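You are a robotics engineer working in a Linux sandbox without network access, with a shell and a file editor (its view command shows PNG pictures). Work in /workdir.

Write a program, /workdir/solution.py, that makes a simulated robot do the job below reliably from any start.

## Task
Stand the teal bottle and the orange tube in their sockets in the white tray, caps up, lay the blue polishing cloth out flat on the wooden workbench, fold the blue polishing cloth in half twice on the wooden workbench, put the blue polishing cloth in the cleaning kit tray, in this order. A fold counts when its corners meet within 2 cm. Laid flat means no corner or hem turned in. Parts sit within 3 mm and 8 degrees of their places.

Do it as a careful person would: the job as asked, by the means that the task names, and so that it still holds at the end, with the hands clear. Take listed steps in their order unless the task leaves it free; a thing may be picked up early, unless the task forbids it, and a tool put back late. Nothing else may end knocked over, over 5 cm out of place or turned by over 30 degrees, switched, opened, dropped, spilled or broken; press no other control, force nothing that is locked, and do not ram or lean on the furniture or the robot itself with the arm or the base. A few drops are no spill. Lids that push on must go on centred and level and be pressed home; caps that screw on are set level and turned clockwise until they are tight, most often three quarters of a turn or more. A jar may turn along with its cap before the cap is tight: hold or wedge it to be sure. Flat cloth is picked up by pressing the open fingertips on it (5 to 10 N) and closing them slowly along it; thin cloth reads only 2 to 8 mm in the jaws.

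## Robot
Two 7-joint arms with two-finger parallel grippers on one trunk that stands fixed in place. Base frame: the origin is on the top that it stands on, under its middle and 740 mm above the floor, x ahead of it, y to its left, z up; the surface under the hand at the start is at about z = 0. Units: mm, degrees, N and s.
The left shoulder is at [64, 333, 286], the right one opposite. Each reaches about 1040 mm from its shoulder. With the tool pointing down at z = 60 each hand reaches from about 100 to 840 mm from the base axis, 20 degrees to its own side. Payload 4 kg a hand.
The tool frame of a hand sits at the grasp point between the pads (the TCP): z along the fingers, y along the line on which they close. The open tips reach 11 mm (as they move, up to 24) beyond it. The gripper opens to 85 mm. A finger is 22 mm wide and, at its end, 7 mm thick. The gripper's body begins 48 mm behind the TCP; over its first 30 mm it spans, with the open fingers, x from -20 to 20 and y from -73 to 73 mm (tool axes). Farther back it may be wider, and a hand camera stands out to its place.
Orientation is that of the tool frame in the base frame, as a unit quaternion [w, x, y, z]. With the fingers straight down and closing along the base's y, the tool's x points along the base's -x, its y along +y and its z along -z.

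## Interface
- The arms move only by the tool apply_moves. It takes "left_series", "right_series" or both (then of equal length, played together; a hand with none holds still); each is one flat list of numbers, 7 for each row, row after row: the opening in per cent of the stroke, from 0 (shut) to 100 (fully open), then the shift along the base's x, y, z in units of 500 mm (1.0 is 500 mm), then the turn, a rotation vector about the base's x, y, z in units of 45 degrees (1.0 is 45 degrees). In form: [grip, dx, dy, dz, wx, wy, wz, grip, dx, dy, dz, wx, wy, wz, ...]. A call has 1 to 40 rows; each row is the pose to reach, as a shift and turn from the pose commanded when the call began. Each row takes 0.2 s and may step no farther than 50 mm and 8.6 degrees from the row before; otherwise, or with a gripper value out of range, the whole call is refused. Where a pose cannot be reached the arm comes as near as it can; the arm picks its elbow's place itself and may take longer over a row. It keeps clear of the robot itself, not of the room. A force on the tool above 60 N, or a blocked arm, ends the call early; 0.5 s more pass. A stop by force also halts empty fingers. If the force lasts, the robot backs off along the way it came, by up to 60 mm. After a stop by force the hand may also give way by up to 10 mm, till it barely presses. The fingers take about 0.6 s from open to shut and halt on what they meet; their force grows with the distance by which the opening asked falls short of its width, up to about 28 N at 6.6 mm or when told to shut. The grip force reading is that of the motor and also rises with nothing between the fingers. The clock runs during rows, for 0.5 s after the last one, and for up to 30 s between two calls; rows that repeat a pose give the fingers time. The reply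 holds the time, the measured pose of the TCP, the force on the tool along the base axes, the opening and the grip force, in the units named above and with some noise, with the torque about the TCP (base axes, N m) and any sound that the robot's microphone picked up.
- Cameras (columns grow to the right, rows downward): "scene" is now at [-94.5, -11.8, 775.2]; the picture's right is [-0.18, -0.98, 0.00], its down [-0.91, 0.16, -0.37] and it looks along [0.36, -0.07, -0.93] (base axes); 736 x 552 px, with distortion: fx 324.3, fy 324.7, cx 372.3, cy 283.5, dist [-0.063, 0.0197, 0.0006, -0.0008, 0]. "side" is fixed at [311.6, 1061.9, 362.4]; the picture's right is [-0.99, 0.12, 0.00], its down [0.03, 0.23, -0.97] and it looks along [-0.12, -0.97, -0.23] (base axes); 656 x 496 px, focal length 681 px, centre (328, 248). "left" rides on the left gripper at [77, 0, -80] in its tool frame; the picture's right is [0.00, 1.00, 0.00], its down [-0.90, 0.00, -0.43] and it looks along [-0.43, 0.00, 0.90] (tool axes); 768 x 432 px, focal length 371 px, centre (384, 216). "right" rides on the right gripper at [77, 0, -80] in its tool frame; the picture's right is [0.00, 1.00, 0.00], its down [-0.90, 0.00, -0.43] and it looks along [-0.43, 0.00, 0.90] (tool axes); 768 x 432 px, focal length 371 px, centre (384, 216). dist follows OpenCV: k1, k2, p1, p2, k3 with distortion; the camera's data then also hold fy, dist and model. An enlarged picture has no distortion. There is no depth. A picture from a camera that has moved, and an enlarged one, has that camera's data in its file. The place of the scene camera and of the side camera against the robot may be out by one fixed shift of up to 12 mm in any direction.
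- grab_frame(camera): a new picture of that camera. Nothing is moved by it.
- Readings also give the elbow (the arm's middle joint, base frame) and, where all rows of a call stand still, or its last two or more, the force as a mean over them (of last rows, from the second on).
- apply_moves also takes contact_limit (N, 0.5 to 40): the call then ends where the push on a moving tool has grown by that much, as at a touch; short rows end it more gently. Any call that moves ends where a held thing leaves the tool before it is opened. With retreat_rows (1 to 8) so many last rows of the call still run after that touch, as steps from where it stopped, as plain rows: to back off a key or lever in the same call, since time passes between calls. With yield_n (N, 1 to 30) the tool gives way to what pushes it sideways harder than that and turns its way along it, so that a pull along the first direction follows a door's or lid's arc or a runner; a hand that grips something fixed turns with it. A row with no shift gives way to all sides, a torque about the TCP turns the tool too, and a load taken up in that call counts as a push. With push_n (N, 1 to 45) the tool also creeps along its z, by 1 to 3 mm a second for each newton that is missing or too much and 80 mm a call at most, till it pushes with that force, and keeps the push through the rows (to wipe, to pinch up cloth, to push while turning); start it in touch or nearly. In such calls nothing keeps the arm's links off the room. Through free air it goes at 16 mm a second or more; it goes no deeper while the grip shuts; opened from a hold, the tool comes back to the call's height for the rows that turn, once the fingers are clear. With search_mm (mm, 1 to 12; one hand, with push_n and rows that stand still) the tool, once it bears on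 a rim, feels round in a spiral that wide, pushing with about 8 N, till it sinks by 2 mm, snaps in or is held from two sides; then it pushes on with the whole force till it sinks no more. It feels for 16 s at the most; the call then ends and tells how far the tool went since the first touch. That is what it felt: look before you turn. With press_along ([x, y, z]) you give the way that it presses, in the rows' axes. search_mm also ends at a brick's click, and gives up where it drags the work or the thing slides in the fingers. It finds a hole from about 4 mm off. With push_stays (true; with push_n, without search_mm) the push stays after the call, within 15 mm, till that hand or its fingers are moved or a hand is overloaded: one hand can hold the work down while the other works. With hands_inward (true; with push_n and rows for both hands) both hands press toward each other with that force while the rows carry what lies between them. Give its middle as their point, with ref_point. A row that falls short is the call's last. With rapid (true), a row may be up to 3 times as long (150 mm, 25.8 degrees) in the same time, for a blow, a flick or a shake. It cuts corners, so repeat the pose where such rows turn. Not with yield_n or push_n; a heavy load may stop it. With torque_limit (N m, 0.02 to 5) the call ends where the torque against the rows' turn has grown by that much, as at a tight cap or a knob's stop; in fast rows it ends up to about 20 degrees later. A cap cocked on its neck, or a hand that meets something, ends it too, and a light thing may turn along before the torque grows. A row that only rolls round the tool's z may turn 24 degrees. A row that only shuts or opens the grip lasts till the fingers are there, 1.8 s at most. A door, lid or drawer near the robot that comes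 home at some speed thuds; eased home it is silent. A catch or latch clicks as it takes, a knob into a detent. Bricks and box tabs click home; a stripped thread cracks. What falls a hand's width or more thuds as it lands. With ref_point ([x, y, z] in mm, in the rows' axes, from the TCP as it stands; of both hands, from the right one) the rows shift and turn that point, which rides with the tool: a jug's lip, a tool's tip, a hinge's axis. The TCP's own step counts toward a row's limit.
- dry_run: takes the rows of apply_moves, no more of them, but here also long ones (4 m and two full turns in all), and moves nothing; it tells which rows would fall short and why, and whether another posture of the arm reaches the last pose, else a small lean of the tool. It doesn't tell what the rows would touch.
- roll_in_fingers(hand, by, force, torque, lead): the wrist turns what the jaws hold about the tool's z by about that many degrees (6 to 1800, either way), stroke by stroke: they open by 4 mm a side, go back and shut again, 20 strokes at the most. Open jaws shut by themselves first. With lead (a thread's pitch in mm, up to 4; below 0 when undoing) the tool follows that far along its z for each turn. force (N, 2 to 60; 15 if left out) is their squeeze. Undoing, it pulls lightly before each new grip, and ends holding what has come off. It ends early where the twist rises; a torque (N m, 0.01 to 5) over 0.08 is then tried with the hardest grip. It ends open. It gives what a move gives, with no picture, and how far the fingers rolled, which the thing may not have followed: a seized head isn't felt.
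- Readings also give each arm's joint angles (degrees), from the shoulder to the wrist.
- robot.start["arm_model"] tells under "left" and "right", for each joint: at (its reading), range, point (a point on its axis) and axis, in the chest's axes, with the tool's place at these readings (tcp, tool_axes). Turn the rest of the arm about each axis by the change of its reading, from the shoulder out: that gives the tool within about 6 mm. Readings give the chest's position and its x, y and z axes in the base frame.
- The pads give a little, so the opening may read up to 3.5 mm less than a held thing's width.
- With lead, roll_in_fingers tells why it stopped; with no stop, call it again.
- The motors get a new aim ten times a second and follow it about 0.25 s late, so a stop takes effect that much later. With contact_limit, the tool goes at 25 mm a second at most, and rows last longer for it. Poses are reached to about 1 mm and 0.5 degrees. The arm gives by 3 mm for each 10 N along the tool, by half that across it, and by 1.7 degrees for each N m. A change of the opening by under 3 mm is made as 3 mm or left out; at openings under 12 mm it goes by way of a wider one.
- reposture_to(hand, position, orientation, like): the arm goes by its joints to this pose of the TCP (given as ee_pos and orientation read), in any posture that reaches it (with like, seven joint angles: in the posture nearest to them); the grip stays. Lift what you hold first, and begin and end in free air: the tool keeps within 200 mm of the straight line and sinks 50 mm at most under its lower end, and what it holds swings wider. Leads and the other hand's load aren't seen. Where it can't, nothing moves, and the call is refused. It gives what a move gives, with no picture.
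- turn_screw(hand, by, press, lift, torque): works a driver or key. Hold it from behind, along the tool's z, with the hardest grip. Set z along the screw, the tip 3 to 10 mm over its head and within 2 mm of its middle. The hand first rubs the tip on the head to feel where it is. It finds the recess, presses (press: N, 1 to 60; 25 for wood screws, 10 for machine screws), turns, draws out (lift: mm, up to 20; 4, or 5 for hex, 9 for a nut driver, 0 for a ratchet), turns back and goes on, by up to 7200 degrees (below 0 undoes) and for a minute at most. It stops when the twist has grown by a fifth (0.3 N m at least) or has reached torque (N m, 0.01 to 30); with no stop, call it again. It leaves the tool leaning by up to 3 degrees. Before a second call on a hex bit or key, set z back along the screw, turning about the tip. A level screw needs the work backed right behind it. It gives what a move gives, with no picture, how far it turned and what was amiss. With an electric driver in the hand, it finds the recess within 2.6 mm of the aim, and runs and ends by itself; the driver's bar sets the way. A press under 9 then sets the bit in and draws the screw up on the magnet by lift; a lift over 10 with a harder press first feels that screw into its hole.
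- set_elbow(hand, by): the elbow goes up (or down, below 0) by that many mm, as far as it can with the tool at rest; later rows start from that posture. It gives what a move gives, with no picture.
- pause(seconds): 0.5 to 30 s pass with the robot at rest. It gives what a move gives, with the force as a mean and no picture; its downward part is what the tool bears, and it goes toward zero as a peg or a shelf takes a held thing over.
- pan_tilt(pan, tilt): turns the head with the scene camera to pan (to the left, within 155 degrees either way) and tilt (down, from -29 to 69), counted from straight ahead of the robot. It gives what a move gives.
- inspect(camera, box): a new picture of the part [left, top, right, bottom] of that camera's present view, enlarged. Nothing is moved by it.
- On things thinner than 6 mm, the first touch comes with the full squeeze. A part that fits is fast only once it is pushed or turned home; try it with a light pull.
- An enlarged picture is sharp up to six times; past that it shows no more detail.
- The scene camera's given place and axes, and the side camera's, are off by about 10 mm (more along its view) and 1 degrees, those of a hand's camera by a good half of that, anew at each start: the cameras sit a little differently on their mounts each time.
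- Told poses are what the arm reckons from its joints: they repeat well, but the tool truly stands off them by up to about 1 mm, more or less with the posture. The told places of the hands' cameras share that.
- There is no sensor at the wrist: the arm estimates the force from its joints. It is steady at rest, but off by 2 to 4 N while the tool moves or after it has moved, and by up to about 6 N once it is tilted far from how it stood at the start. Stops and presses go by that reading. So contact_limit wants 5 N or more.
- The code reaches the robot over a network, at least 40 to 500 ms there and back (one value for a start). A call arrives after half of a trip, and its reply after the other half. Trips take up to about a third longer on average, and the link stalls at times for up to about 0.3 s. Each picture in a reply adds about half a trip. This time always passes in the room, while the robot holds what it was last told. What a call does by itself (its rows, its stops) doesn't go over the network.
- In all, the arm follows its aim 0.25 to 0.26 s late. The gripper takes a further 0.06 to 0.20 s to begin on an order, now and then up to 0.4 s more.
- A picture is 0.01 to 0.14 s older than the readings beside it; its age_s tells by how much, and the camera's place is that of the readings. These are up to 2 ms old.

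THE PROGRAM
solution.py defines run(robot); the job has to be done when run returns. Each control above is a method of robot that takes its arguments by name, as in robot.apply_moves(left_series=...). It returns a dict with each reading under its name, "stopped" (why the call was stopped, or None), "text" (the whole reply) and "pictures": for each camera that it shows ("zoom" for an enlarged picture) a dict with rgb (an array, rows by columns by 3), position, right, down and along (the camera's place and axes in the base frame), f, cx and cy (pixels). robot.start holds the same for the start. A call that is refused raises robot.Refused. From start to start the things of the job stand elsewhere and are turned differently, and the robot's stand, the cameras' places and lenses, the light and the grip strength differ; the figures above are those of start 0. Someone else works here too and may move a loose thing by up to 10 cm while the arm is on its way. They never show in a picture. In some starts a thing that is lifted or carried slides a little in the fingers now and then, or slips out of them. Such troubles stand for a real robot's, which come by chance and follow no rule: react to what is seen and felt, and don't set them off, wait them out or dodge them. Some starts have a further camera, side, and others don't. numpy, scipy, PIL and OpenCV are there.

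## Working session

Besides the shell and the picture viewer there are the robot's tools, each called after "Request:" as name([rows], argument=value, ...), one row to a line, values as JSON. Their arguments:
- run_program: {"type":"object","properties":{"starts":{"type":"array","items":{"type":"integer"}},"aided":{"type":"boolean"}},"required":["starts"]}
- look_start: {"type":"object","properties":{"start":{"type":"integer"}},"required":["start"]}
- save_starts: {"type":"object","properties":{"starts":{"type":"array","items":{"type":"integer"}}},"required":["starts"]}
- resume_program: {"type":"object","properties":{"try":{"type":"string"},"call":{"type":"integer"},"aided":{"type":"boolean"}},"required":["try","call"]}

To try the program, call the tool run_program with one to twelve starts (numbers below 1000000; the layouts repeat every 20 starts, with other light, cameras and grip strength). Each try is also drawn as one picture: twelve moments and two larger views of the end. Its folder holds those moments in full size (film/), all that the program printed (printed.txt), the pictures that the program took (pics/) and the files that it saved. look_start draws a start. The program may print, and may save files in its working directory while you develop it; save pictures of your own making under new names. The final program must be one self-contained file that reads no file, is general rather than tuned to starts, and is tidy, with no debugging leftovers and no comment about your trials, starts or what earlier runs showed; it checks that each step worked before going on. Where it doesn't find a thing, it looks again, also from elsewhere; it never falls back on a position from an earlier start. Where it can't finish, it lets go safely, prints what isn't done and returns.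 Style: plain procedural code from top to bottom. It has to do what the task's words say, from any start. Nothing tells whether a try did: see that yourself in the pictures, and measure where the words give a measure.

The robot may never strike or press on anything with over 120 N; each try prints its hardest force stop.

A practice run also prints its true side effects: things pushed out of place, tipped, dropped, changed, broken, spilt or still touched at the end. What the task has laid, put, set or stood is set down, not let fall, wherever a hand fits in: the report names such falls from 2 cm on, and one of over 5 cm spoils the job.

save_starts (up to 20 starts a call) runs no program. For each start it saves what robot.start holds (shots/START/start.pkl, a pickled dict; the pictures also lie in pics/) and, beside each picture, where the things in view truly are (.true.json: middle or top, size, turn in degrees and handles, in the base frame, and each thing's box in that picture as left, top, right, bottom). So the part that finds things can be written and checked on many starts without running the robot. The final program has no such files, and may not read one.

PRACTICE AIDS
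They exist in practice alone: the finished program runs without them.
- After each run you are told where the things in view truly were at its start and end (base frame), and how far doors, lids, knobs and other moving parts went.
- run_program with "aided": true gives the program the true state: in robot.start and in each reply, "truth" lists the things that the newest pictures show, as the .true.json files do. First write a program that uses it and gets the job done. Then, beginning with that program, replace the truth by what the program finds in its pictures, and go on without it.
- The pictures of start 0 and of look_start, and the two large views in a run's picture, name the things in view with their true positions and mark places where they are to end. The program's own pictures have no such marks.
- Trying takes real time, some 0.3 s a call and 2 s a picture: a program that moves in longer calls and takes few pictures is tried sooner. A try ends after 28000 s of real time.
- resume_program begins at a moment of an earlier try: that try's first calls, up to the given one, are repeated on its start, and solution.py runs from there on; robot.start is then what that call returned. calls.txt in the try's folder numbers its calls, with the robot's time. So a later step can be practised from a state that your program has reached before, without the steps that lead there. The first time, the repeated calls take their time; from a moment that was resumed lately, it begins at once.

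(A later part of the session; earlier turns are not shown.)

```bash
cd /workdir; cat src/b_sight.py src/c_parts.py
```

```text
# ----------------------------------------------------------------- cameras

def project(view, points):
    """Pixels of base-frame points in a picture."""
    local = (np.asarray(points, float) - view["position"]) @ view["axes"]
    return np.array([view["cx"], view["cy"]]) - 0.5 + view["f"] * local[..., :2] / np.maximum(local[..., 2:], 1.0)


def redraw(view, points):
    """The picture's colours at a grid of base-frame points; black where it shows nothing."""
    pixels = project(view, points).astype(np.float32)
    return cv2.remap(view["rgb"], pixels[..., 0], pixels[..., 1], cv2.INTER_LINEAR)


def overhead(view, centre, half, z, step):
    """The picture redrawn on the level plane z, with the base-frame place of each cell."""
    offsets = np.arange(-half, half + step / 2, step)
    cells = np.stack(np.meshgrid(centre[0] + offsets, centre[1] + offsets, indexing="ij"), -1)
    return redraw(view, np.dstack([cells, np.full(cells.shape[:2], float(z))])), cells


def remounted(view, error):
    """The view with its camera shifted and turned on its mount."""
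    position, axes = view["told"]
    return dict(view, position=position + axes @ error[:3], axes=axes @ turn(error[3:]))


def as_view(picture):
    """A picture of the right camera with its colour cast and the known error of its mount taken out."""
    told = (np.array(picture["position"], float), np.array([picture[k] for k in ("right", "down", "along")]).T)
    view = remounted(dict(picture, told=told, rgb=picture["rgb"].astype(np.float32) / 255), state["mount"])
    if "gain" not in state:
        bench = overhead(view, (400, 0), 300, 0, 4)[0].reshape(-1, 3)
        state["gain"] = WOOD / np.median(bench[(bench[:, 0] > 0.15) & (bench[:, 0] > 1.15 * bench[:, 2])], 0)
    view["rgb"] *= state["gain"]
    return view


def look():
    return as_view(call("grab_frame", camera="right")["pictures"]["right"])


def viewpoint(target, yaw, lean, distance):
    """The hand's pose from which its camera looks at the target."""
    r = attitude(yaw, lean)
    return np.asarray(target, float) - r @ (CAMERA + unit([-0.43, 0, 0.90]) * distance), r


def coloured(rgb, name):
    hue, saturation, value = np.moveaxis(cv2.cvtColor(rgb, cv2.COLOR_RGB2HSV), -1, 0)
    hues, saturations, dimmest = COLOURS[name]
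    return ((hue >= hues[0]) & (hue <= hues[1]) & (saturation >= saturations[0])
            & (saturation <= saturations[1]) & (value >= dimmest))


def patches(mask, least):
    """The connected parts of a mask with at least that many cells, largest first."""
    count, labels, stats, _ = cv2.connectedComponentsWithStats(mask.astype(np.uint8))
    order = sorted(range(1, count), key=lambda i: -stats[i, cv2.CC_STAT_AREA])
    return [labels == i for i in order if stats[i, cv2.CC_STAT_AREA] >= least]


def morph(mask, operation, size):
    kernel = cv2.getStructuringElement(cv2.MORPH_ELLIPSE, (size, size))
    return cv2.morphologyEx(mask.astype(np.uint8), operation, kernel) > 0


def hull(mask):
    return cv2.fillConvexPoly(np.zeros(mask.shape, np.uint8), cv2.convexHull(cv2.findNonZero(mask.astype(np.uint8))), 1) > 0


def rectangle(points):
    """Middle, unit vector of the long side, length and width of the tightest rectangle."""
    corners = cv2.boxPoints(cv2.minAreaRect(np.asarray(points, np.float32))).astype(float)
    long, short = sorted([corners[1] - corners[0], corners[2] - corners[1]], key=np.linalg.norm, reverse=True)
    return corners.mean(0), unit(long), np.linalg.norm(long), np.linalg.norm(short)


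def depth_in(outline, point):
    """How far a point lies inside an outline; below 0 outside."""
    return cv2.pointPolygonTest(outline.astype(np.float32), (float(point[0]), float(point[1])), True)


def view_from(target, yaw, lean, distance):
    """Takes the right hand to a viewpoint, leaning more where its wrist would come near the wall, and looks."""
    for more in range(0, 50, 5):
        p, r = viewpoint(target, yaw, lean + more, distance)
        if (p - WRIST * r[:, 2])[0] < state["wall"] - WALL_MARGIN - 20:
            break
    swing({"right": (p, r, STROKE)})
    return look()


def search(see, first):
    """Looks over the bench with the right hand until something is seen."""
    places = [(380, -230), (360, -450), (380, 0), (520, -300), (330, -660), (220, -170), (520, -50)]
    for place in [first] + places:
        try:
            found = see(view_from(at(place, 0), 0, -10, 350))
        except Trouble:
            continue
        if found is not None:
            return found
    return None


# ------------------------------------------------------------ tray, sockets

def see_tray(view):
    """The white tray's rectangle, at the height of its rim, and the coloured rings in it, widest first."""
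    rgb, cells = overhead(view, view["position"] + 300 * view["axes"][:, 2], 420, 30, 1.0)
    for white in patches(coloured(rgb, "white"), 9000):
        inside = hull(white)
        middle, axis, length, width = rectangle(cells[inside])
        if 240 < length < 310 and 180 < width < 250:
            rings = patches(morph(coloured(rgb, "bright") & morph(inside, cv2.MORPH_ERODE, 11), cv2.MORPH_OPEN, 3), 300)
            rings = [cells[hull(ring)] for ring in rings]
            rings = [ring.mean(0) for ring in rings if rectangle(ring)[2] < 75 and rectangle(ring)[3] > 22]
            return dict(middle=middle, axis=axis, length=length, width=width, rings=rings, view=view)
    return None


def see_empty_tray(view):
    tray = see_tray(view)
    return tray if tray is not None and len(tray["rings"]) == 2 else None


def see_ring(view, guess):
    """Middle, inner and outer radius of a ring's top, on the plane of the guess, and how plain it is."""
    step, half = 0.25, 58.0
    rgb, _ = overhead(view, guess, half, guess[2], step)
    shades = cv2.GaussianBlur(np.log(rgb + 0.05), (0, 0), 1.5)
    shades = np.dstack([shades.mean(2), 2 * (shades[..., 0] - shades[..., 1]), 2 * (shades[..., 2] - shades[..., 1])])
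    slopes = np.gradient(shades, axis=0), np.gradient(shades, axis=1)
    spokes = toward(np.arange(0, 360, 7.5)).T

    def best(middles, radii):
        points = ((middles[:, None, None] + radii[:, None, None] * spokes + half) / step).astype(np.float32)
        points = points.reshape(len(middles), -1, 2)
        along = [cv2.remap(s, points[..., 1], points[..., 0], cv2.INTER_LINEAR).reshape(len(middles), len(radii), -1, 3)
                 for s in slopes]
        edge = np.sqrt(np.linalg.norm(along[0] * spokes[:, :1] + along[1] * spokes[:, 1:], axis=-1)).mean(-1)
        apart = radii[None, :] - radii[:, None]
        pairs = (edge[:, :, None] + edge[:, None, :]) * ((apart > 3.5) & (apart < 12))
        i, inner, outer = np.unravel_index(pairs.argmax(), pairs.shape)
        return middles[i], radii[inner], radii[outer], pairs.max() / (2 * np.median(edge))

    def grid(extent, pitch):
        line = np.arange(-extent, extent + pitch / 2, pitch)
        return np.stack(np.meshgrid(line, line), -1).reshape(-1, 2)

    middle, inner, outer, plainness = best(grid(24.0, 0.8), np.arange(7.0, 30.0, 0.5))
    close = np.arange(-0.6, 0.61, 0.1)
    middle, inner, outer, _ = best(middle + grid(0.8, 0.08), np.r_[inner + close, outer + close])
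    return at(guess[:2] + middle, guess[2]), inner, outer, plainness


def fit_mount(sightings, rings):
    """The camera's error on its mount and the rings' places that best explain all sightings."""
    def misses(x):
        pixels = [project(remounted(view, x[:6]), x[6 + 3 * i:9 + 3 * i]) - pixel for view, i, pixel in sightings]
        return np.r_[np.ravel(pixels), x[:3] / 8, x[3:6] / 1.0]

    fit = least_squares(misses, np.r_[np.zeros(6), np.ravel(rings)], loss="soft_l1")
    return fit.x[:6], fit.x[6:].reshape(-1, 3), np.abs(fit.fun[:-6])


def survey_tray():
    """Finds the tray and its sockets, and from several views of them the right camera's error."""
    views = ((0, -20, 240, 90), (0, -5, 250, -110), (-55, -30, 230, 0), (-115, -5, 250, 40),
             (-85, -20, 250, -70), (-30, -15, 250, 50), (-140, -20, 240, 0))
    place = (360, -420)
    for attempt in range(3):
        tray = search(see_empty_tray, place)
        if tray is None:
            break
        guesses = [at(ring, 30) for ring in tray["rings"]]
        place = np.mean(tray["rings"], 0)
        sightings = []
        for yaw, lean, distance, aside in views:
            beyond = max((ring - place) @ toward(yaw) for ring in tray["rings"])
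            target = at(place + aside * toward(yaw + 90) + beyond * toward(yaw), 20)
            try:
                view = view_from(target, yaw - 10 * attempt, lean, distance)
            except Trouble:
                continue
            for i, guess in enumerate(guesses):
                top, _, _, plainness = see_ring(view, guess)
                print('  ring', i, np.round(top, 1), round(plainness, 2)) #DBG
                if plainness > PLAIN:
                    sightings.append((view, i, project(view, top)))
            while len(sightings) >= 8 and min(np.bincount([i for _, i, _ in sightings], minlength=2)) >= 3:
                error, rings, misses = fit_mount(sightings, guesses)
                print('  mount', np.round(error, 2), np.round(rings, 1).tolist(), np.round(misses.max(), 2)) #DBG
                if misses.max() < 1.5:
                    tray = see_tray(remounted(tray["view"], error)) or tray
                    tray["axis"] = tray["axis"] * np.sign(tray["axis"] @ (tray["middle"] - place))
                    state.update(mount=error, tray=tray, sockets={"teal": rings[0], "orange": rings[1]})
                    return
                sightings.pop(misses.argmax() // 2)
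    raise Trouble("the tray's sockets were not found")


def clear_of_tray(outline):
    """How far the outline keeps from the tray."""
    tray = state["tray"]
    local = (outline - tray["middle"]) @ np.array([tray["axis"], toward(heading(tray["axis"]) + 90)]).T
    return (np.abs(local) - [tray["length"] / 2, tray["width"] / 2]).max(1).min()


def locate_tray():
    """Looks at the tray again and, if it was moved, carries its sockets along."""
    old = state["tray"]
    tray = search(see_tray, old["middle"] - 60 * old["axis"])
    if tray is None:
        raise Trouble("the tray was not found again")
    spin = wrap(heading(tray["axis"]) - heading(old["axis"]), 180)
    print('  tray', np.round(tray["middle"], 1), round(spin, 1), round(tray["length"]), round(tray["width"])) #DBG
    if np.linalg.norm(tray["middle"] - old["middle"]) > 6 or abs(spin) > 3:
        for colour, socket in state["sockets"].items():
            state["sockets"][colour] = at(tray["middle"], 0) + turn([0, 0, spin]) @ (socket - at(old["middle"], 0))
        state["tray"] = dict(tray, axis=toward(heading(old["axis"]) + spin))
    return tray["view"]


# ----------------------------------------------------------- bottle and tube

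def see_part(view, colour, radius=12.0):
    """A lying part's foot, the way to its white cap, its radius and the length of its coloured body."""
    rgb, cells = overhead(view, view["position"] + 250 * view["axes"][:, 2], 400, radius, 1.0)
    found = patches(morph(morph(coloured(rgb, colour), cv2.MORPH_OPEN, 3), cv2.MORPH_CLOSE, 7), 350)
    found = [rectangle(cells[patch]) for patch in found]
    found = [box for box in found if 12 < box[3] < 55 and 1.7 * box[3] < box[2] < 135]
    if not found:
        return None
    middle, axis, _, width = found[0]
    for _ in range(2):
        rgb, cells = overhead(view, middle, 90, width / 2, 0.4)
        body = cells[hull(patches(morph(morph(coloured(rgb, colour), cv2.MORPH_OPEN, 5), cv2.MORPH_CLOSE, 17), 1)[0])]
        middle, axis, length, width = rectangle(body)
    axis = np.linalg.svd(body - body.mean(0), full_matrices=False)[2][0]
    along, across = (cells - middle) @ axis, np.abs((cells - middle) @ [-axis[1], axis[0]])
    white = coloured(rgb, "white")
    caps = []
    for end in (1, -1):
        strip = (end * along > length / 2 + 1) & (end * along < length / 2 + 9)
        caps.append(white[strip & (across < 5)].mean()
                    - white[strip & (across > width / 2 + 3) & (across < width / 2 + 9)].mean())
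    if max(caps) < 0.3:
        return None
    axis = axis if caps[0] > caps[1] else -axis
    floor = FLOOR if clear_of_tray(middle[None]) < 0 else 0.0
    return dict(colour=colour, foot=middle - axis * length / 2, axis=axis, radius=width / 2, length=length, floor=floor)


def find_part(colour):
    """Looks for the lying part, and again from close above until two looks agree."""
    place = state["tray"]["middle"] + 160 * state["tray"]["axis"] + 40 * AHEAD
    part = search(lambda view: see_part(view, colour), place)
    for attempt in range(5):
        if part is None:
            break
        middle = part["foot"] + part["axis"] * part["length"] / 2
        close = see_part(view_from(at(middle, 0), -20 * attempt, -25, 260), colour)
        print('  part', close) #DBG
        if close and np.linalg.norm(close["foot"] - part["foot"]) < 25 and close["axis"] @ part["axis"] > 0.9:
            return close
        part = close or search(lambda view: see_part(view, colour), middle)
    raise Trouble(f"the {colour} part was not found")


def grip_on(part, lean, turned=0):
    """A grip across the lying part's body, with the camera on the cap's side unless turned, and its pose."""
    radius, height = part["radius"], max(40.0, 0.62 * part["length"])
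    spot = at(part["foot"] + height * part["axis"], part["floor"] + radius)
    r = attitude(heading(-part["axis"]) + turned, lean)
    beyond = tip_reach(2 * radius) - (radius - 1.5 - 11 * np.sin(np.radians(lean))) / np.cos(np.radians(lean))
    return dict(part, lean=lean, beyond=beyond, height=height, lying=(spot - beyond * r[:, 2], r))


def within_reach(grip):
    down = (*grip["lying"], 0)
    return best_posture("right", [raised(down), down, raised(down)]) is not None


def still_there(part):
    """Whether the right camera shows the part's colour where it is thought to lie, and not beside it."""
    across = np.array([-part["axis"][1], part["axis"][0]])
    along = part["foot"] + np.outer(np.linspace(0.15, 0.7, 20) * part["length"], part["axis"])
    view, shares = look(), []
    for aside in (part["radius"] - 3, part["radius"] + 6):
        lines = [[at(xy + side * aside * across, part["floor"] + part["radius"]) for xy in along] for side in (1, -1)]
        shares.append(coloured(redraw(view, np.array(lines)), part["colour"]).mean(1))
    print('  there', np.round(shares, 2).tolist()) #DBG
    return shares[0].mean() > 0.3 and shares[1].max() < 0.3


def lower_to(p, r):
    """Goes gently to a pose. False if something firm is in the way."""
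    for _ in range(3):
        if not move("right", p, r, contact_limit=7) or np.linalg.norm(pose("right")[0] - p) < 2:
            return True
        if call("pause", seconds=0.5)["right_contact_force"][2] > 6:
            break
    return False


def pick_part(grip):
    """Takes up the lying part."""
    (p, r), width = grip["lying"], 2 * grip["radius"]
    down = (p, r, width + 18)
    swing({"right": (p + UP * (width + 14), r, width + 18)}, {"right": [down, raised(down)]})
    if not still_there(grip):
        raise Trouble("the part has been moved")
    if not lower_to(p, r):
        raise Trouble("the fingers met something on their way down")
    set_fingers(["right"], 0)
    if abs(gap("right") - width + 1) > 4.5:
        raise Trouble("the fingers did not close on the part")
    travel({"right": [leg("right", p + 25 * UP), raised(leg("right", p))]}, 150.0)
    look() #DBG


def lay_part(grip):
    """Lays the held part down in the pose of this grip and lets go of it."""
    p, r = grip["lying"]
    swing({"right": leg("right", p + 20 * UP, r)})
    lower_to(p, r)
    set_fingers(["right"], 2 * grip["radius"] + 18)
    travel({"right": [raised(leg("right", p))]})


def spare_place(part):
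    """The part as it would lie beside the tray, where it is easy to take up."""
    foot = state["tray"]["middle"] + 180 * state["tray"]["axis"] - 55 * AHEAD
    return dict(part, foot=foot, axis=AHEAD, floor=0.0)


def upright_pose(grip, foot):
    """The hand's pose that stands the held part with its foot at that place, reaching in over the tray's end."""
    r = attitude(heading(state["tray"]["axis"]) - 195, grip["lean"] - 90)
    return foot + UP * grip["height"] - grip["beyond"] * r[:, 2], r


def seat_part(grip, socket):
    """Carries the held part over its socket, turns it upright and lowers it in, or else lays it down again."""
    seated, r = upright_pose(grip, at(socket, FLOOR))
    over = leg("right", *upright_pose(grip, socket + 12 * UP))
    swing({"right": raised(over)}, {"right": [leg("right", seated, r)]})
    travel({"right": [over]})
    look() #DBG
    if not holding("right"):
        raise Trouble("the part slipped out of the fingers")
    lower_to(seated - 3 * UP, r)
    if pose("right")[0][2] > seated[2] + 6:
        play({"right": [(*pose("right"), 0)] * 2}, push_n=10, search_mm=7, press_along=[0, 0, -1])
        print('searched', state['now']['text'][-300:]) #DBG
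    print('left', np.round(pose("right")[0] - seated, 1)) #DBG
    look() #DBG
    if pose("right")[0][2] > seated[2] + 13:
        travel({"right": [raised(over)]})
        lay_part(grip_on(spare_place(grip), grip["lean"]))
        raise Trouble("the part did not go into its socket")
    set_fingers(["right"], 2 * grip["radius"] + 18)
    back = leg("right", pose("right")[0] - 45 * r[:, 2] + UP * 10)
    travel({"right": [back, raised(back)]})


def stands(view, colour):
    """Whether the picture shows the part upright in its socket: its colour above the ring, and its white cap."""
    part, socket = state["parts"][colour], state["sockets"][colour]
    round_it = socket[:2] + part["radius"] * toward(np.arange(0, 360, 20)).T
    body = project(view, [at(xy, z) for xy in round_it for z in (socket[2] + 4, part["length"])])
    cap = project(view, [at((xy + 2 * socket[:2]) / 3, part["length"] + 14) for xy in round_it])
    shares = []
    for pixels, name in ((body, colour), (cap, "white")):
        area = cv2.fillConvexPoly(np.zeros(view["rgb"].shape[:2], np.uint8), cv2.convexHull(pixels.astype(np.int32)), 1)
        shares.append(coloured(view["rgb"], name)[area > 0].sum() / max(1, area.sum()))
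    print('stands', colour, np.round(shares, 2)) #DBG
    return shares[0] > 0.15 and shares[1] > 0.4


def stand_part(colour):
    """Stands one part in its socket, beginning anew after a miss or a slip."""
    for attempt in range(7):
        try:
            part = state["parts"][colour] = find_part(colour)
            grip = grip_on(part, 20)
            if part["floor"] or not within_reach(grip):
                turned = 0 if within_reach(grip_on(part, 0)) else 180
                pick_part(grip_on(part, 0, turned))
                lay_part(grip_on(spare_place(part), 0, turned))
                continue
            pick_part(grip)
            seat_part(grip, state["sockets"][colour])
        except Trouble as trouble:
            print(f"Standing the {colour} part: {trouble}")
            withdraw()
            if "been moved" in str(trouble):
                continue
        if colour in state["parts"] and stands(locate_tray(), colour):
            return
    raise Trouble(f"the {colour} part does not stand in its socket")
```

```bash
cd /workdir; cat src/dbg.py; cat t/r3.py; cat t/plan.py
```

```text
_print = print
_log = open('log.txt', 'w')
def print(*a):
    _print(*a, file=_log, flush=True)
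    if a and not str(a[0]).startswith(' '): _print(*a)
np.set_printoptions(legacy='1.25', suppress=True)


def trace(reply, hands, goals={}):
    for h, g in goals.items():
        e = np.linalg.norm(pose(h)[0] - g[0]); a = np.linalg.norm(turn_between(pose(h)[1], g[1]))
        if (e > 12 or a > 4) and not reply['stopped']: print('  SHORT', h, round(e), round(a), np.round(joints(h)), reply['text'].splitlines()[-1][:200])
    print('  t%.0f' % reply['time'], *['%s p%s g%.1f F%s el%d' % (h[0], np.round(reply[h+'_ee_pos']).astype(int), reply[h+'_finger_gap'], np.round(reply[h+'_contact_force']).astype(int), reply[h+'_elbow'][2]) for h in hands], reply['stopped'] or '', *[k for k in reply if 'leant' in k or 'sound' in k or 'heard' in k or 'short' in k])


def I(v): return ' '.join('%d' % x for x in np.round(np.ravel(v)))


def dbg_report(name, fresh=True):
    if 'true' not in state or (name in V.get('skip', ())): return
    if fresh and name not in ('in tray', 'smoothed'): look()
    C = state['true']; D = C[:, None] - C[None]
    if name == 'flat': print(name, I(C), 'sides', I([np.linalg.norm(C[i] - C[i - 1]) for i in range(4)]), 'open', state['open'], 'top', state['top'])
    elif name.startswith('half'): print(name, 'L', I(C[3] - C[0]), 'R', I(C[2] - C[1]), 'at', I(C[0, :2]), I(C[1, :2]))
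    else: print(name, 'x', I(C[:, 0] - C[1, 0]), 'y', I(C[:, 1] - C[1, 1]), 'z', I(C[:, 2]), '= %d / %d' % (np.linalg.norm(D[..., :2], axis=-1).max(), np.linalg.norm(D, axis=-1).max()), 't%d' % state['now']['time'])


def dbg_pinched():
    if 'true' not in state: return
    look(); C = state['true']; l, r = tip_of('left'), tip_of('right')
    d = lambda c, t: abs(c[0] - t[0])
    print('pinched far-near L %d (%d %d) R %d (%d %d)' % (d(C[3], l) - d(C[0], l), d(C[3], l), d(C[0], l), d(C[2], r) - d(C[1], r), d(C[2], r), d(C[1], r)))


def dbg_hang():
    if 'true' not in state: return
    call('grab_frame', camera='scene')
    dbg_report('  hang')


def zoom(view, point, half):
    u, v = project(view, point); k = view['f'] * half / np.linalg.norm(view['position'] - point)
    try: call('inspect', camera='right', box=[int(u - k * 16 / 9), int(v - k), int(u + k * 16 / 9), int(v + k)])
    except Trouble as e: print('  ', e)


def which():
    s = state['robot'].start
    return min(TABLE, key=lambda k: np.abs(np.array(TABLE[k]) - [*s['left_ee_pos'], *s['right_ee_pos']]).sum())


_call = call
def call(name, **arguments):
    reply = _call(name, **arguments)
    if name == 'grab_frame':
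        for c in reply.get('truth', []):
            if c['name'] == 'blue polishing cloth':
                state.update(true=np.array(c['own_corners'], float), open=c['lies_open'], top=c['top_z'])
                print('  TRUTH', np.round(c['own_corners']).astype(int).tolist(), 'open', c['lies_open'], 'top', c['top_z'])
            elif 'mist' in c['name'] or 'swab' in c['name']:
                print('  PART', c['name'][:6], c.get('centre'), c.get('yaw'), c.get('tilt'))
    return reply




V = dict(twist={'left': -28, 'right': 6}, slant=30, tilt=-25, side=18, short=4, depth=45, rounds=3, skip=('opened', 'laid'), along=0.5, D=42, roll=2.5, N=0)


def spread2d():
    C = state['true']; return np.linalg.norm((C[:, None] - C[None])[..., :2], axis=-1).max()


def bench_n(outline):
    _, a, b, _ = quadrilateral(outline)
    lead = toward(heading(a - b) + 90)
    edge = (a + b) / 2
    beside = outline[np.abs((outline - edge) @ unit(a - b)) < 14]
    edge = edge + lead * ((beside @ lead).max() - edge @ lead)
    depth = V['N']; tail = edge @ lead - (outline @ lead).min() - depth
    first, last = attitude(heading(lead) - 270), attitude(-90)
    here = edge - depth * lead
    end = np.array([385., work_middle() - 75])
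    def hold(short, z, tilt): return tip_leg("right", at(end + short * AHEAD, z), tipped(last, -AHEAD, tilt), 0)
    swing({"right": tip_leg("right", at(here, 120), first, depth + 10)})
    nip(outline, {"right": edge}, -lead, {"right": depth}, {"right": first}, 10, V['roll'])
    dbg_report('  nipped')
    travel({"right": [tip_leg("right", at(here - 20 * lead, 60), first), tip_leg("right", at(here - 30 * lead, tail + 50), first), hold(190, tail + 30, 18)]}, 150.0)
    dbg_hang()
    travel({"right": [hold(170, tail + 4, 18), hold(85, tail - 22, 18), hold(40, 45, 15), hold(12, 20, 15), hold(0, 8, 15)]}, 110.0)
    dbg_report('  laid')
    let_go({"right": last}, -0.3 * AHEAD, 30)
    return end + 30 * AHEAD


def run(robot):
    begin(robot)
    mode = PLAN[which()]
    print('V', mode)
    try:
        lower_elbows()
        survey_tray()
        if mode == 'parts':
            for colour in ('orange', 'teal'):
                stand_part(colour)
                print('stood', colour, state['now']['time'])
            return
        V.update(mode)
        place = np.array([380.0, work_middle()])
        for name, action in (('flat', spread), ('half', fold_once), ('quarters', fold_again)):
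            outline = overview(place) if name == 'flat' else outline
            place = action(outline)
            outline = overview(place)
            shape_of(outline)
            dbg_report(name, False)
            q = quadrilateral(outline)
            if name != 'flat':
                view = look()
                for i in (0, 3) if name == 'half' else (3,):
                    zoom(view, at(q[i] + 25 * unit(q.mean(0) - q[i]), 3), 50)
        view = view_from(at(q[3] + 30 * unit(q.mean(0) - q[3]), 3), 135 - 360, 15, 230)
        zoom(view, at(q[3] + 20 * unit(q.mean(0) - q[3]), 3), 45)
        if V['N'] and spread2d() < 45:
            outline = overview(bench_n(outline))
            dbg_report('moved', False)
        if spread2d() > 45: return
        put_away(outline)
        print(lies_in_tray())
        dbg_report('in tray')
    except Trouble as e:
        print('TROUBLE', e)
import sys,pickle
# plan.py testfile 'dict literal start->variant' : builds solution.py with a start table
plan=eval(sys.argv[2]); tab={}
for k in plan:
    s=pickle.load(open(f'/workdir/shots/{k}/start.pkl','rb')); tab[k]=[*s['left_ee_pos'],*s['right_ee_pos']]
src=open(sys.argv[1]).read()+f"\nPLAN = {plan!r}\nTABLE = {tab!r}\n"
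open('/tmp/plan_test.py','w').write(src)
import subprocess; subprocess.run(['/workdir/mk.sh','/tmp/plan_test.py']); print(list(plan))
```

```bash
cd /workdir; ls runs | tail -40 | tr '\n' ' '; echo; for d in runs/034* runs/036* runs/038*; do if grep -q "^half" $d/printed.txt 2>/dev/null; then echo "== $d"; grep -E "^(flat|half|quarters|nipped|held|apart|pinched|shape)" $d/printed.txt | cut -c1-150; fi; done
```

```text
034_start20 034_start21 034_start22 034_start23 034_start24 034_start25 034_start26 034_start27 034_start28 034_start29 034_start30 034_start37 036_start24 036_start27 036_start43 036_start45 036_start46 036_start49 036_start50 036_start51 036_start53 036_start57 036_start59 036_start77 037_start41 037_start42 037_start48 037_start52 038_start24 038_start41 038_start42 038_start43 038_start48 038_start51 038_start52 038_start54 038_start55 038_start56 038_start57 038_start58 
== runs/034_start20
shape [131. 136. 322. 180.] 47 wall 742
shape [288. 291. 286. 289.] 11 wall 744
flat 298 196 1 289 -94 7 574 -112 1 574 172 2 sides 277 290 286 284 open 0.97 top 15.0
shape [310. 145. 291. 135.] 18 wall 742
half L 7 -18 0 R 0 -15 0 at 463 194 475 -99
apart 102
held [10.8, 5.2]
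nipped x -14 0 0 -3 y 254 0 -14 253 z 1 1 1 11 = 268 / 268 t110
shape [154. 146. 152. 146.] 7 wall 742
quarters x -18 0 0 4 y -14 0 -21 -23 z 17 1 1 9 = 23 / 27 t133
held [5.2]
nipped x -35 0 -11 -10 y -14 0 -6 -7 z 27 0 4 10 = 37 / 46 t146
== runs/034_start22
shape [132. 136. 322. 180.] 46 wall 746
shape [290. 294. 287. 289.] 18 wall 746
flat 276 189 2 283 -101 6 568 -95 1 556 167 1 sides 281 290 285 262 open 0.96 top 14.0
shape [300. 131. 294. 132.] 9 wall 746
half L -4 -18 1 R -1 -5 0 at 477 186 475 -108
apart 90
held [10.5, 5.6]
nipped x -1 0 -1 -6 y 258 0 -5 258 z 0 1 1 15 = 263 / 263 t102
shape [152. 136. 147. 133.] 4 wall 746
quarters x -10 0 0 -5 y -5 0 -7 -1 z 13 1 1 12 = 11 / 16 t126
held [5.9]
nipped x -12 0 -2 -8 y -3 0 -7 -1 z 14 1 1 14 = 12 / 17 t141
shape [144. 165. 161. 132.] 15 wall 746
== runs/034_start25
shape [131. 141. 323. 176.] 42 wall 744
shape [289. 292. 285. 288.] 15 wall 746
flat 275 191 1 282 -98 6 565 -104 10 554 169 1 sides 280 289 283 273 open 0.97 top 14.0
shape [299. 130. 290. 141.] 8 wall 744
half L -4 -16 1 R -2 -10 6 at 477 187 475 -106
apart 89
held [10.4, 5.2]
nipped x 0 0 -1 -7 y 254 0 -9 255 z 1 1 7 18 = 264 / 264 t125
shape [147. 150. 147. 128.] 4 wall 744
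quarters x 0 0 3 -4 y -6 0 -10 -13 z 19 1 2 17 = 13 / 21 t150
held [5.2]
nipped x -20 0 -5 -7 y -18 0 -7 -15 z 40 2 2 26 = 26 / 46 t163
shape [150. 154. 147. 127.] 5 wall 744
== runs/034_start28
shape [131. 138. 321. 178.] 44 wall 746
shape [290. 290. 284. 288.] 13 wall 744
flat 274 190 2 281 -97 6 566 -96 1 554 170 1 sides 281 287 285 266 open 0.98 top 12.0
shape [300. 130. 290. 134.] 10 wall 744
half L -3 -16 1 R 0 -9 0 at 476 191 475 -101
apart 90
held [6.2, 5.1]
nipped x -2 0 0 -12 y 248 0 -9 248 z 1 1 1 16 = 257 / 257 t113
shape [149. 133. 140. 134.] 5 wall 744
quarters x -6 0 0 -7 y -12 0 -13 -11 z 17 1 1 10 = 13 / 20 t136
held [3.9]
nipped x -10 0 -5 -8 y -13 0 -4 -10 z 30 0 1 13 = 16 / 34 t144
shape [155. 134. 145. 130.] 6 wall 744
== runs/034_start29
shape [131. 138. 323. 180.] 45 wall 742
shape [289. 291. 288. 287.] 16 wall 742
flat 291 191 1 287 -98 7 573 -109 1 568 172 1 sides 278 289 286 281 open 0.97 top 13.0
shape [299. 133. 291. 131.] 8 wall 742
half L -5 -10 1 R 0 -5 0 at 476 186 475 -106
apart 92
held [6.4, 5.3]
nipped x 0 0 -1 -11 y 252 0 -5 252 z 3 1 1 9 = 257 / 257 t122
shape [161. 153. 141. 126.] 5 wall 742
quarters x -2 0 1 -7 y -2 0 -12 -5 z 14 1 1 12 = 12 / 16 t147
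held [3.5]
nipped x 8 0 -7 -3 y 5 0 -6 -6 z 32 1 1 40 = 18 / 39 t157
shape [154. 156. 147. 124.] 7 wall 742
== runs/034_start30
shape [131. 139. 323. 178.] 43 wall 740
shape [292. 292. 283. 286.] 15 wall 740
flat 278 182 3 287 -105 6 570 -106 1 557 166 1 sides 279 287 283 272 open 0.96 top 13.0
shape [283. 152. 311. 136.] 23 wall 742
half L 22 -25 0 R 1 -15 0 at 467 192 475 -100
apart 112
held [2.0, 3.1]
nipped x -28 0 3 8 y 290 0 -16 246 z 1 1 1 1 = 307 / 307 t107
shape [157. 157. 143. 164.] 10 wall 742
quarters x -34 0 10 -4 y -33 0 -19 -18 z 4 1 1 20 = 47 / 47 t130
held [2.7]
nipped x -36 0 10 -5 y -31 0 -19 -18 z 4 1 1 20 = 47 / 47 t146
shape [148. 144.  99. 117.] 19 wall 742
== runs/036_start27
shape [290. 288. 284. 289.] 18 wall 740
flat 306 204 1 289 -86 6 571 -111 1 578 171 2 sides 274 291 283 282 open 0.96 top 14.0
shape [302. 133. 291. 131.] 8 wall 742
half L -2 -13 1 R 1 -8 0 at 473 191 476 -103
apart 91
held [9.9, 6.1]
nipped x -1 0 0 -4 y 251 0 -8 253 z 2 1 1 14 = 261 / 261 t124
shape [152. 134. 137. 134.] 3 wall 740
quarters x 4 0 1 4 y -5 0 -11 -11 z 12 1 1 9 = 11 / 14 t147
held [3.5]
held [9.9]
== runs/036_start45
shape [288. 293. 287. 289.] 9 wall 744
flat 292 191 2 289 -101 6 571 -111 1 574 173 1 sides 283 292 282 284 open 0.96 top 13.0
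shape [293. 131. 296. 128.] 5 wall 744
half L -27 -5 1 R 1 2 0 at 468 194 474 -100
apart 91
held [7.2, 3.2]
nipped x -17 0 1 -35 y 253 0 3 252 z 1 1 1 0 = 254 / 254 t109
shape [141. 136. 147. 133.] 8 wall 744
quarters x 5 0 1 -15 y 3 0 1 -2 z 17 1 1 17 = 20 / 22 t134
held [4.0]
held [4.4]
held [5.2]
shape [146. 133. 147. 129.] 5 wall 746
== runs/036_start49
shape [287. 290. 286. 288.] 12 wall 744
flat 296 196 1 288 -94 6 569 -110 1 575 175 2 sides 280 290 281 285 open 0.97 top 14.0
shape [299. 131. 289. 131.] 8 wall 744
half L -4 -10 1 R 0 -9 0 at 477 189 475 -103
apart 89
held [2.4, 4.0]
nipped x -7 0 3 -1 y 257 0 -5 246 z 1 1 1 10 = 262 / 262 t117
shape [139. 132. 154. 134.] 6 wall 744
quarters x -16 0 4 -3 y 28 0 -7 -12 z 18 1 1 17 = 42 / 43 t142
== runs/036_start50
shape [285. 286. 288. 292.] 16 wall 744
flat 297 205 2 285 -89 6 568 -106 1 567 178 1 sides 271 294 284 284 open 0.96 top 14.0
shape [296. 130. 288. 133.] 9 wall 744
half L -7 -10 1 R -4 -7 0 at 477 187 475 -107
apart 89
held [2.8, 4.4]
nipped x 0 0 -2 -11 y 247 0 -7 246 z 0 1 1 4 = 254 / 254 t116
shape [145. 131. 149. 137.] 5 wall 744
quarters x -4 0 2 -8 y -11 0 -6 -11 z 13 1 1 12 = 13 / 17 t139
== runs/036_start53
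shape [283. 294. 289. 286.] 11 wall 744
flat 276 183 2 285 -110 5 564 -113 1 561 167 1 sides 285 293 279 280 open 0.97 top 11.0
shape [300. 132. 290. 135.] 9 wall 744
half L -5 -14 1 R -3 -9 0 at 477 188 474 -107
apart 92
held [6.5, 2.7]
nipped x -2 0 -3 -15 y 251 0 -9 251 z 1 1 1 18 = 260 / 260 t131
shape [147. 141. 142. 141.] 6 wall 744
quarters x -15 0 3 -18 y 1 0 -8 -4 z 20 1 1 11 = 21 / 27 t155
held [3.7]
== runs/036_start59
shape [287. 291. 291. 291.] 11 wall 746
flat 290 197 2 282 -97 5 561 -110 12 567 173 1 sides 278 294 279 283 open 0.97 top 13.0
shape [300. 134. 292. 134.] 8 wall 746
half L -1 -11 1 R -3 -8 6 at 474 184 474 -111
apart 93
held [6.0, 4.4]
nipped x -2 0 -2 -2 y 256 0 -6 255 z 1 1 7 26 = 262 / 262 t114
shape [147. 136. 144. 136.] 4 wall 746
quarters x -7 0 1 -2 y -4 0 -7 0 z 16 1 1 5 = 8 / 17 t140
held [4.1]
== runs/036_start77
shape [285. 289. 289. 291.] 10 wall 692
flat 291 182 1 284 -109 6 563 -125 11 567 159 1 sides 277 291 280 284 open 0.96 top 13.0
shape [296. 135. 289. 137.] 9 wall 694
half L 1 -9 0 R 11 -6 6 at 471 167 464 -126
apart 95
held [3.1, 3.1]
nipped x -2 0 13 -9 y 248 0 -2 248 z 1 1 7 12 = 250 / 251 t118
shape [153. 144. 146. 144.] 11 wall 692
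quarters x 7 0 20 -5 y 8 0 -2 10 z 13 1 1 11 = 27 / 29 t141
held [3.1]
held [3.1]
== runs/038_start41
shape [288. 292. 291. 288.] 18 wall 742
flat 290 182 2 296 -108 7 574 -110 1 567 172 1 sides 277 290 278 282 open 0.96 top 12.0
pinched far-near L -3 (109 113) R 0 (113 113)
half held L -5 -10 1 R -1 -7 0 at 477 185 476 -107
shape [301. 135. 292. 134.] 8 wall 742
half L -5 -10 1 R -1 -7 0 at 477 185 476 -107
apart 94
held [6.5, 6.8]
nipped x 0 0 0 -12 y 253 0 -6 254 z 3 1 1 13 = 260 / 260 t121
shape [158. 150. 145. 129.] 6 wall 742
quarters x 6 0 3 -2 y 3 0 -10 3 z 11 1 1 9 = 13 / 16 t145
held [2.7]
== runs/038_start42
shape [289. 289. 284. 288.] 22 wall 744
flat 296 196 4 289 -94 7 571 -111 1 568 172 2 sides 273 290 283 283 open 0.96 top 15.0
pinched far-near L -6 (107 113) R 0 (112 112)
half held L -6 -9 1 R 0 -8 0 at 477 184 474 -106
shape [298. 134. 289. 142.] 10 wall 742
half L -6 -9 1 R 1 -8 0 at 477 184 474 -106
apart 92
held [5.1, 3.2]
nipped x 0 0 4 -7 y 246 0 -5 246 z 1 1 1 9 = 251 / 251 t150
shape [155. 147. 140. 138.] 5 wall 742
quarters x 6 0 6 -7 y 7 0 -6 1 z 20 1 1 17 = 14 / 23 t177
held [2.7]
== runs/038_start43
shape [288. 290. 287. 288.] 11 wall 742
flat 296 205 1 290 -85 7 570 -102 1 572 184 2 sides 277 290 281 286 open 0.96 top 14.0
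pinched far-near L -4 (109 113) R 0 (111 112)
half held L -5 -10 1 R -1 -9 0 at 476 198 475 -93
shape [300. 135. 289. 137.] 9 wall 742
half L -5 -10 1 R 0 -9 0 at 476 198 475 -93
apart 93
held [10.8, 10.0]
nipped x -5 0 0 -4 y 251 0 -8 253 z 0 1 1 16 = 261 / 261 t144
shape [157. 150. 144. 126.] 5 wall 742
quarters x 1 0 3 2 y -1 0 -10 -8 z 7 1 1 8 = 10 / 11 t175
held [6.0]
== runs/038_start48
shape [285. 290. 289. 290.] 10 wall 746
flat 295 203 1 284 -89 6 565 -107 10 573 176 1 sides 279 292 282 283 open 0.96 top 12.0
pinched far-near L -3 (111 114) R -4 (108 113)
half held L -1 -12 1 R -4 -8 6 at 473 189 475 -106
shape [300. 133. 289. 132.] 8 wall 746
half L -2 -11 0 R -4 -8 5 at 474 188 476 -106
apart 91
held [9.9, 4.3]
nipped x -3 0 -4 -5 y 254 0 -9 253 z 1 1 6 6 = 263 / 263 t133
shape [140. 132. 135. 137.] 5 wall 744
quarters x -24 0 0 -2 y 56 0 -11 -6 z 4 1 1 16 = 71 / 71 t161
== runs/038_start51
shape [284. 285. 287. 293.] 9 wall 744
flat 297 204 1 284 -89 6 566 -109 8 571 175 2 sides 276 293 283 284 open 0.96 top 15.0
pinched far-near L -5 (108 113) R -4 (108 113)
half held L -4 -10 1 R -4 -7 6 at 476 189 474 -105
shape [294. 130. 288. 133.] 8 wall 742
half L -3 -10 1 R -4 -7 5 at 476 189 474 -105
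apart 89
held [2.4, 4.3]
nipped x -6 0 -2 -8 y 241 0 -5 241 z 1 1 6 12 = 246 / 246 t124
shape [155. 132. 149. 133.] 7 wall 742
quarters x -3 0 0 -5 y -22 0 -5 -23 z 15 1 1 14 = 23 / 26 t150
== runs/038_start52
shape [286. 286. 286. 292.] 13 wall 744
flat 297 204 1 282 -88 5 567 -96 1 569 176 1 sides 273 292 285 272 open 0.97 top 15.0
pinched far-near L -5 (107 113) R 0 (112 113)
half held L -25 -5 1 R 0 6 0 at 470 194 475 -100
shape [293. 130. 294. 130.] 6 wall 746
half L -25 -5 1 R 0 6 0 at 470 194 475 -100
apart 89
held [3.3, 3.3]
nipped x -3 0 1 -39 y 247 0 6 258 z 2 1 1 16 = 260 / 261 t140
shape [155. 130. 153. 132.] 9 wall 744
quarters x 3 0 0 -8 y 2 0 1 -17 z 20 1 1 12 = 21 / 23 t166
held [11.7]
== runs/038_start56
shape [287. 286. 287. 291.] 10 wall 742
flat 305 210 5 286 -80 7 565 -107 11 567 170 1 sides 265 291 280 277 open 0.96 top 14.0
pinched far-near L -3 (109 112) R -5 (107 113)
half held L -4 -4 1 R 34 -18 6 at 475 175 437 -101
shape [291. 136. 293. 130.] 7 wall 742
half L -4 -4 1 R 38 -17 6 at 474 173 433 -103
apart 96
held [2.8, 4.1]
nipped x 33 0 40 32 y 235 0 -14 236 z 3 1 7 4 = 250 / 250 t130
shape [150. 137. 145. 132.] 7 wall 740
quarters x 42 0 43 38 y -15 0 -20 -22 z 10 1 1 13 = 47 / 47 t156
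== runs/038_start58
shape [292. 287. 282. 291.] 11 wall 744
flat 307 205 4 289 -82 7 574 -109 1 576 172 1 sides 271 288 286 281 open 0.96 top 14.0
pinched far-near L -2 (109 112) R 0 (111 112)
half held L 1 -13 0 R 0 -8 0 at 472 189 474 -104
shape [301. 135. 290. 135.] 9 wall 744
half L 1 -13 0 R 0 -8 0 at 472 189 474 -104
apart 93
held [2.2, 4.1]
nipped x -3 0 -1 0 y 248 0 -9 249 z 1 1 1 26 = 258 / 259 t134
shape [158. 146. 143. 127.] 6 wall 742
quarters x -4 0 -1 -8 y -4 0 -13 -12 z 17 1 1 8 = 14 / 18 t164
held [10.0]
```

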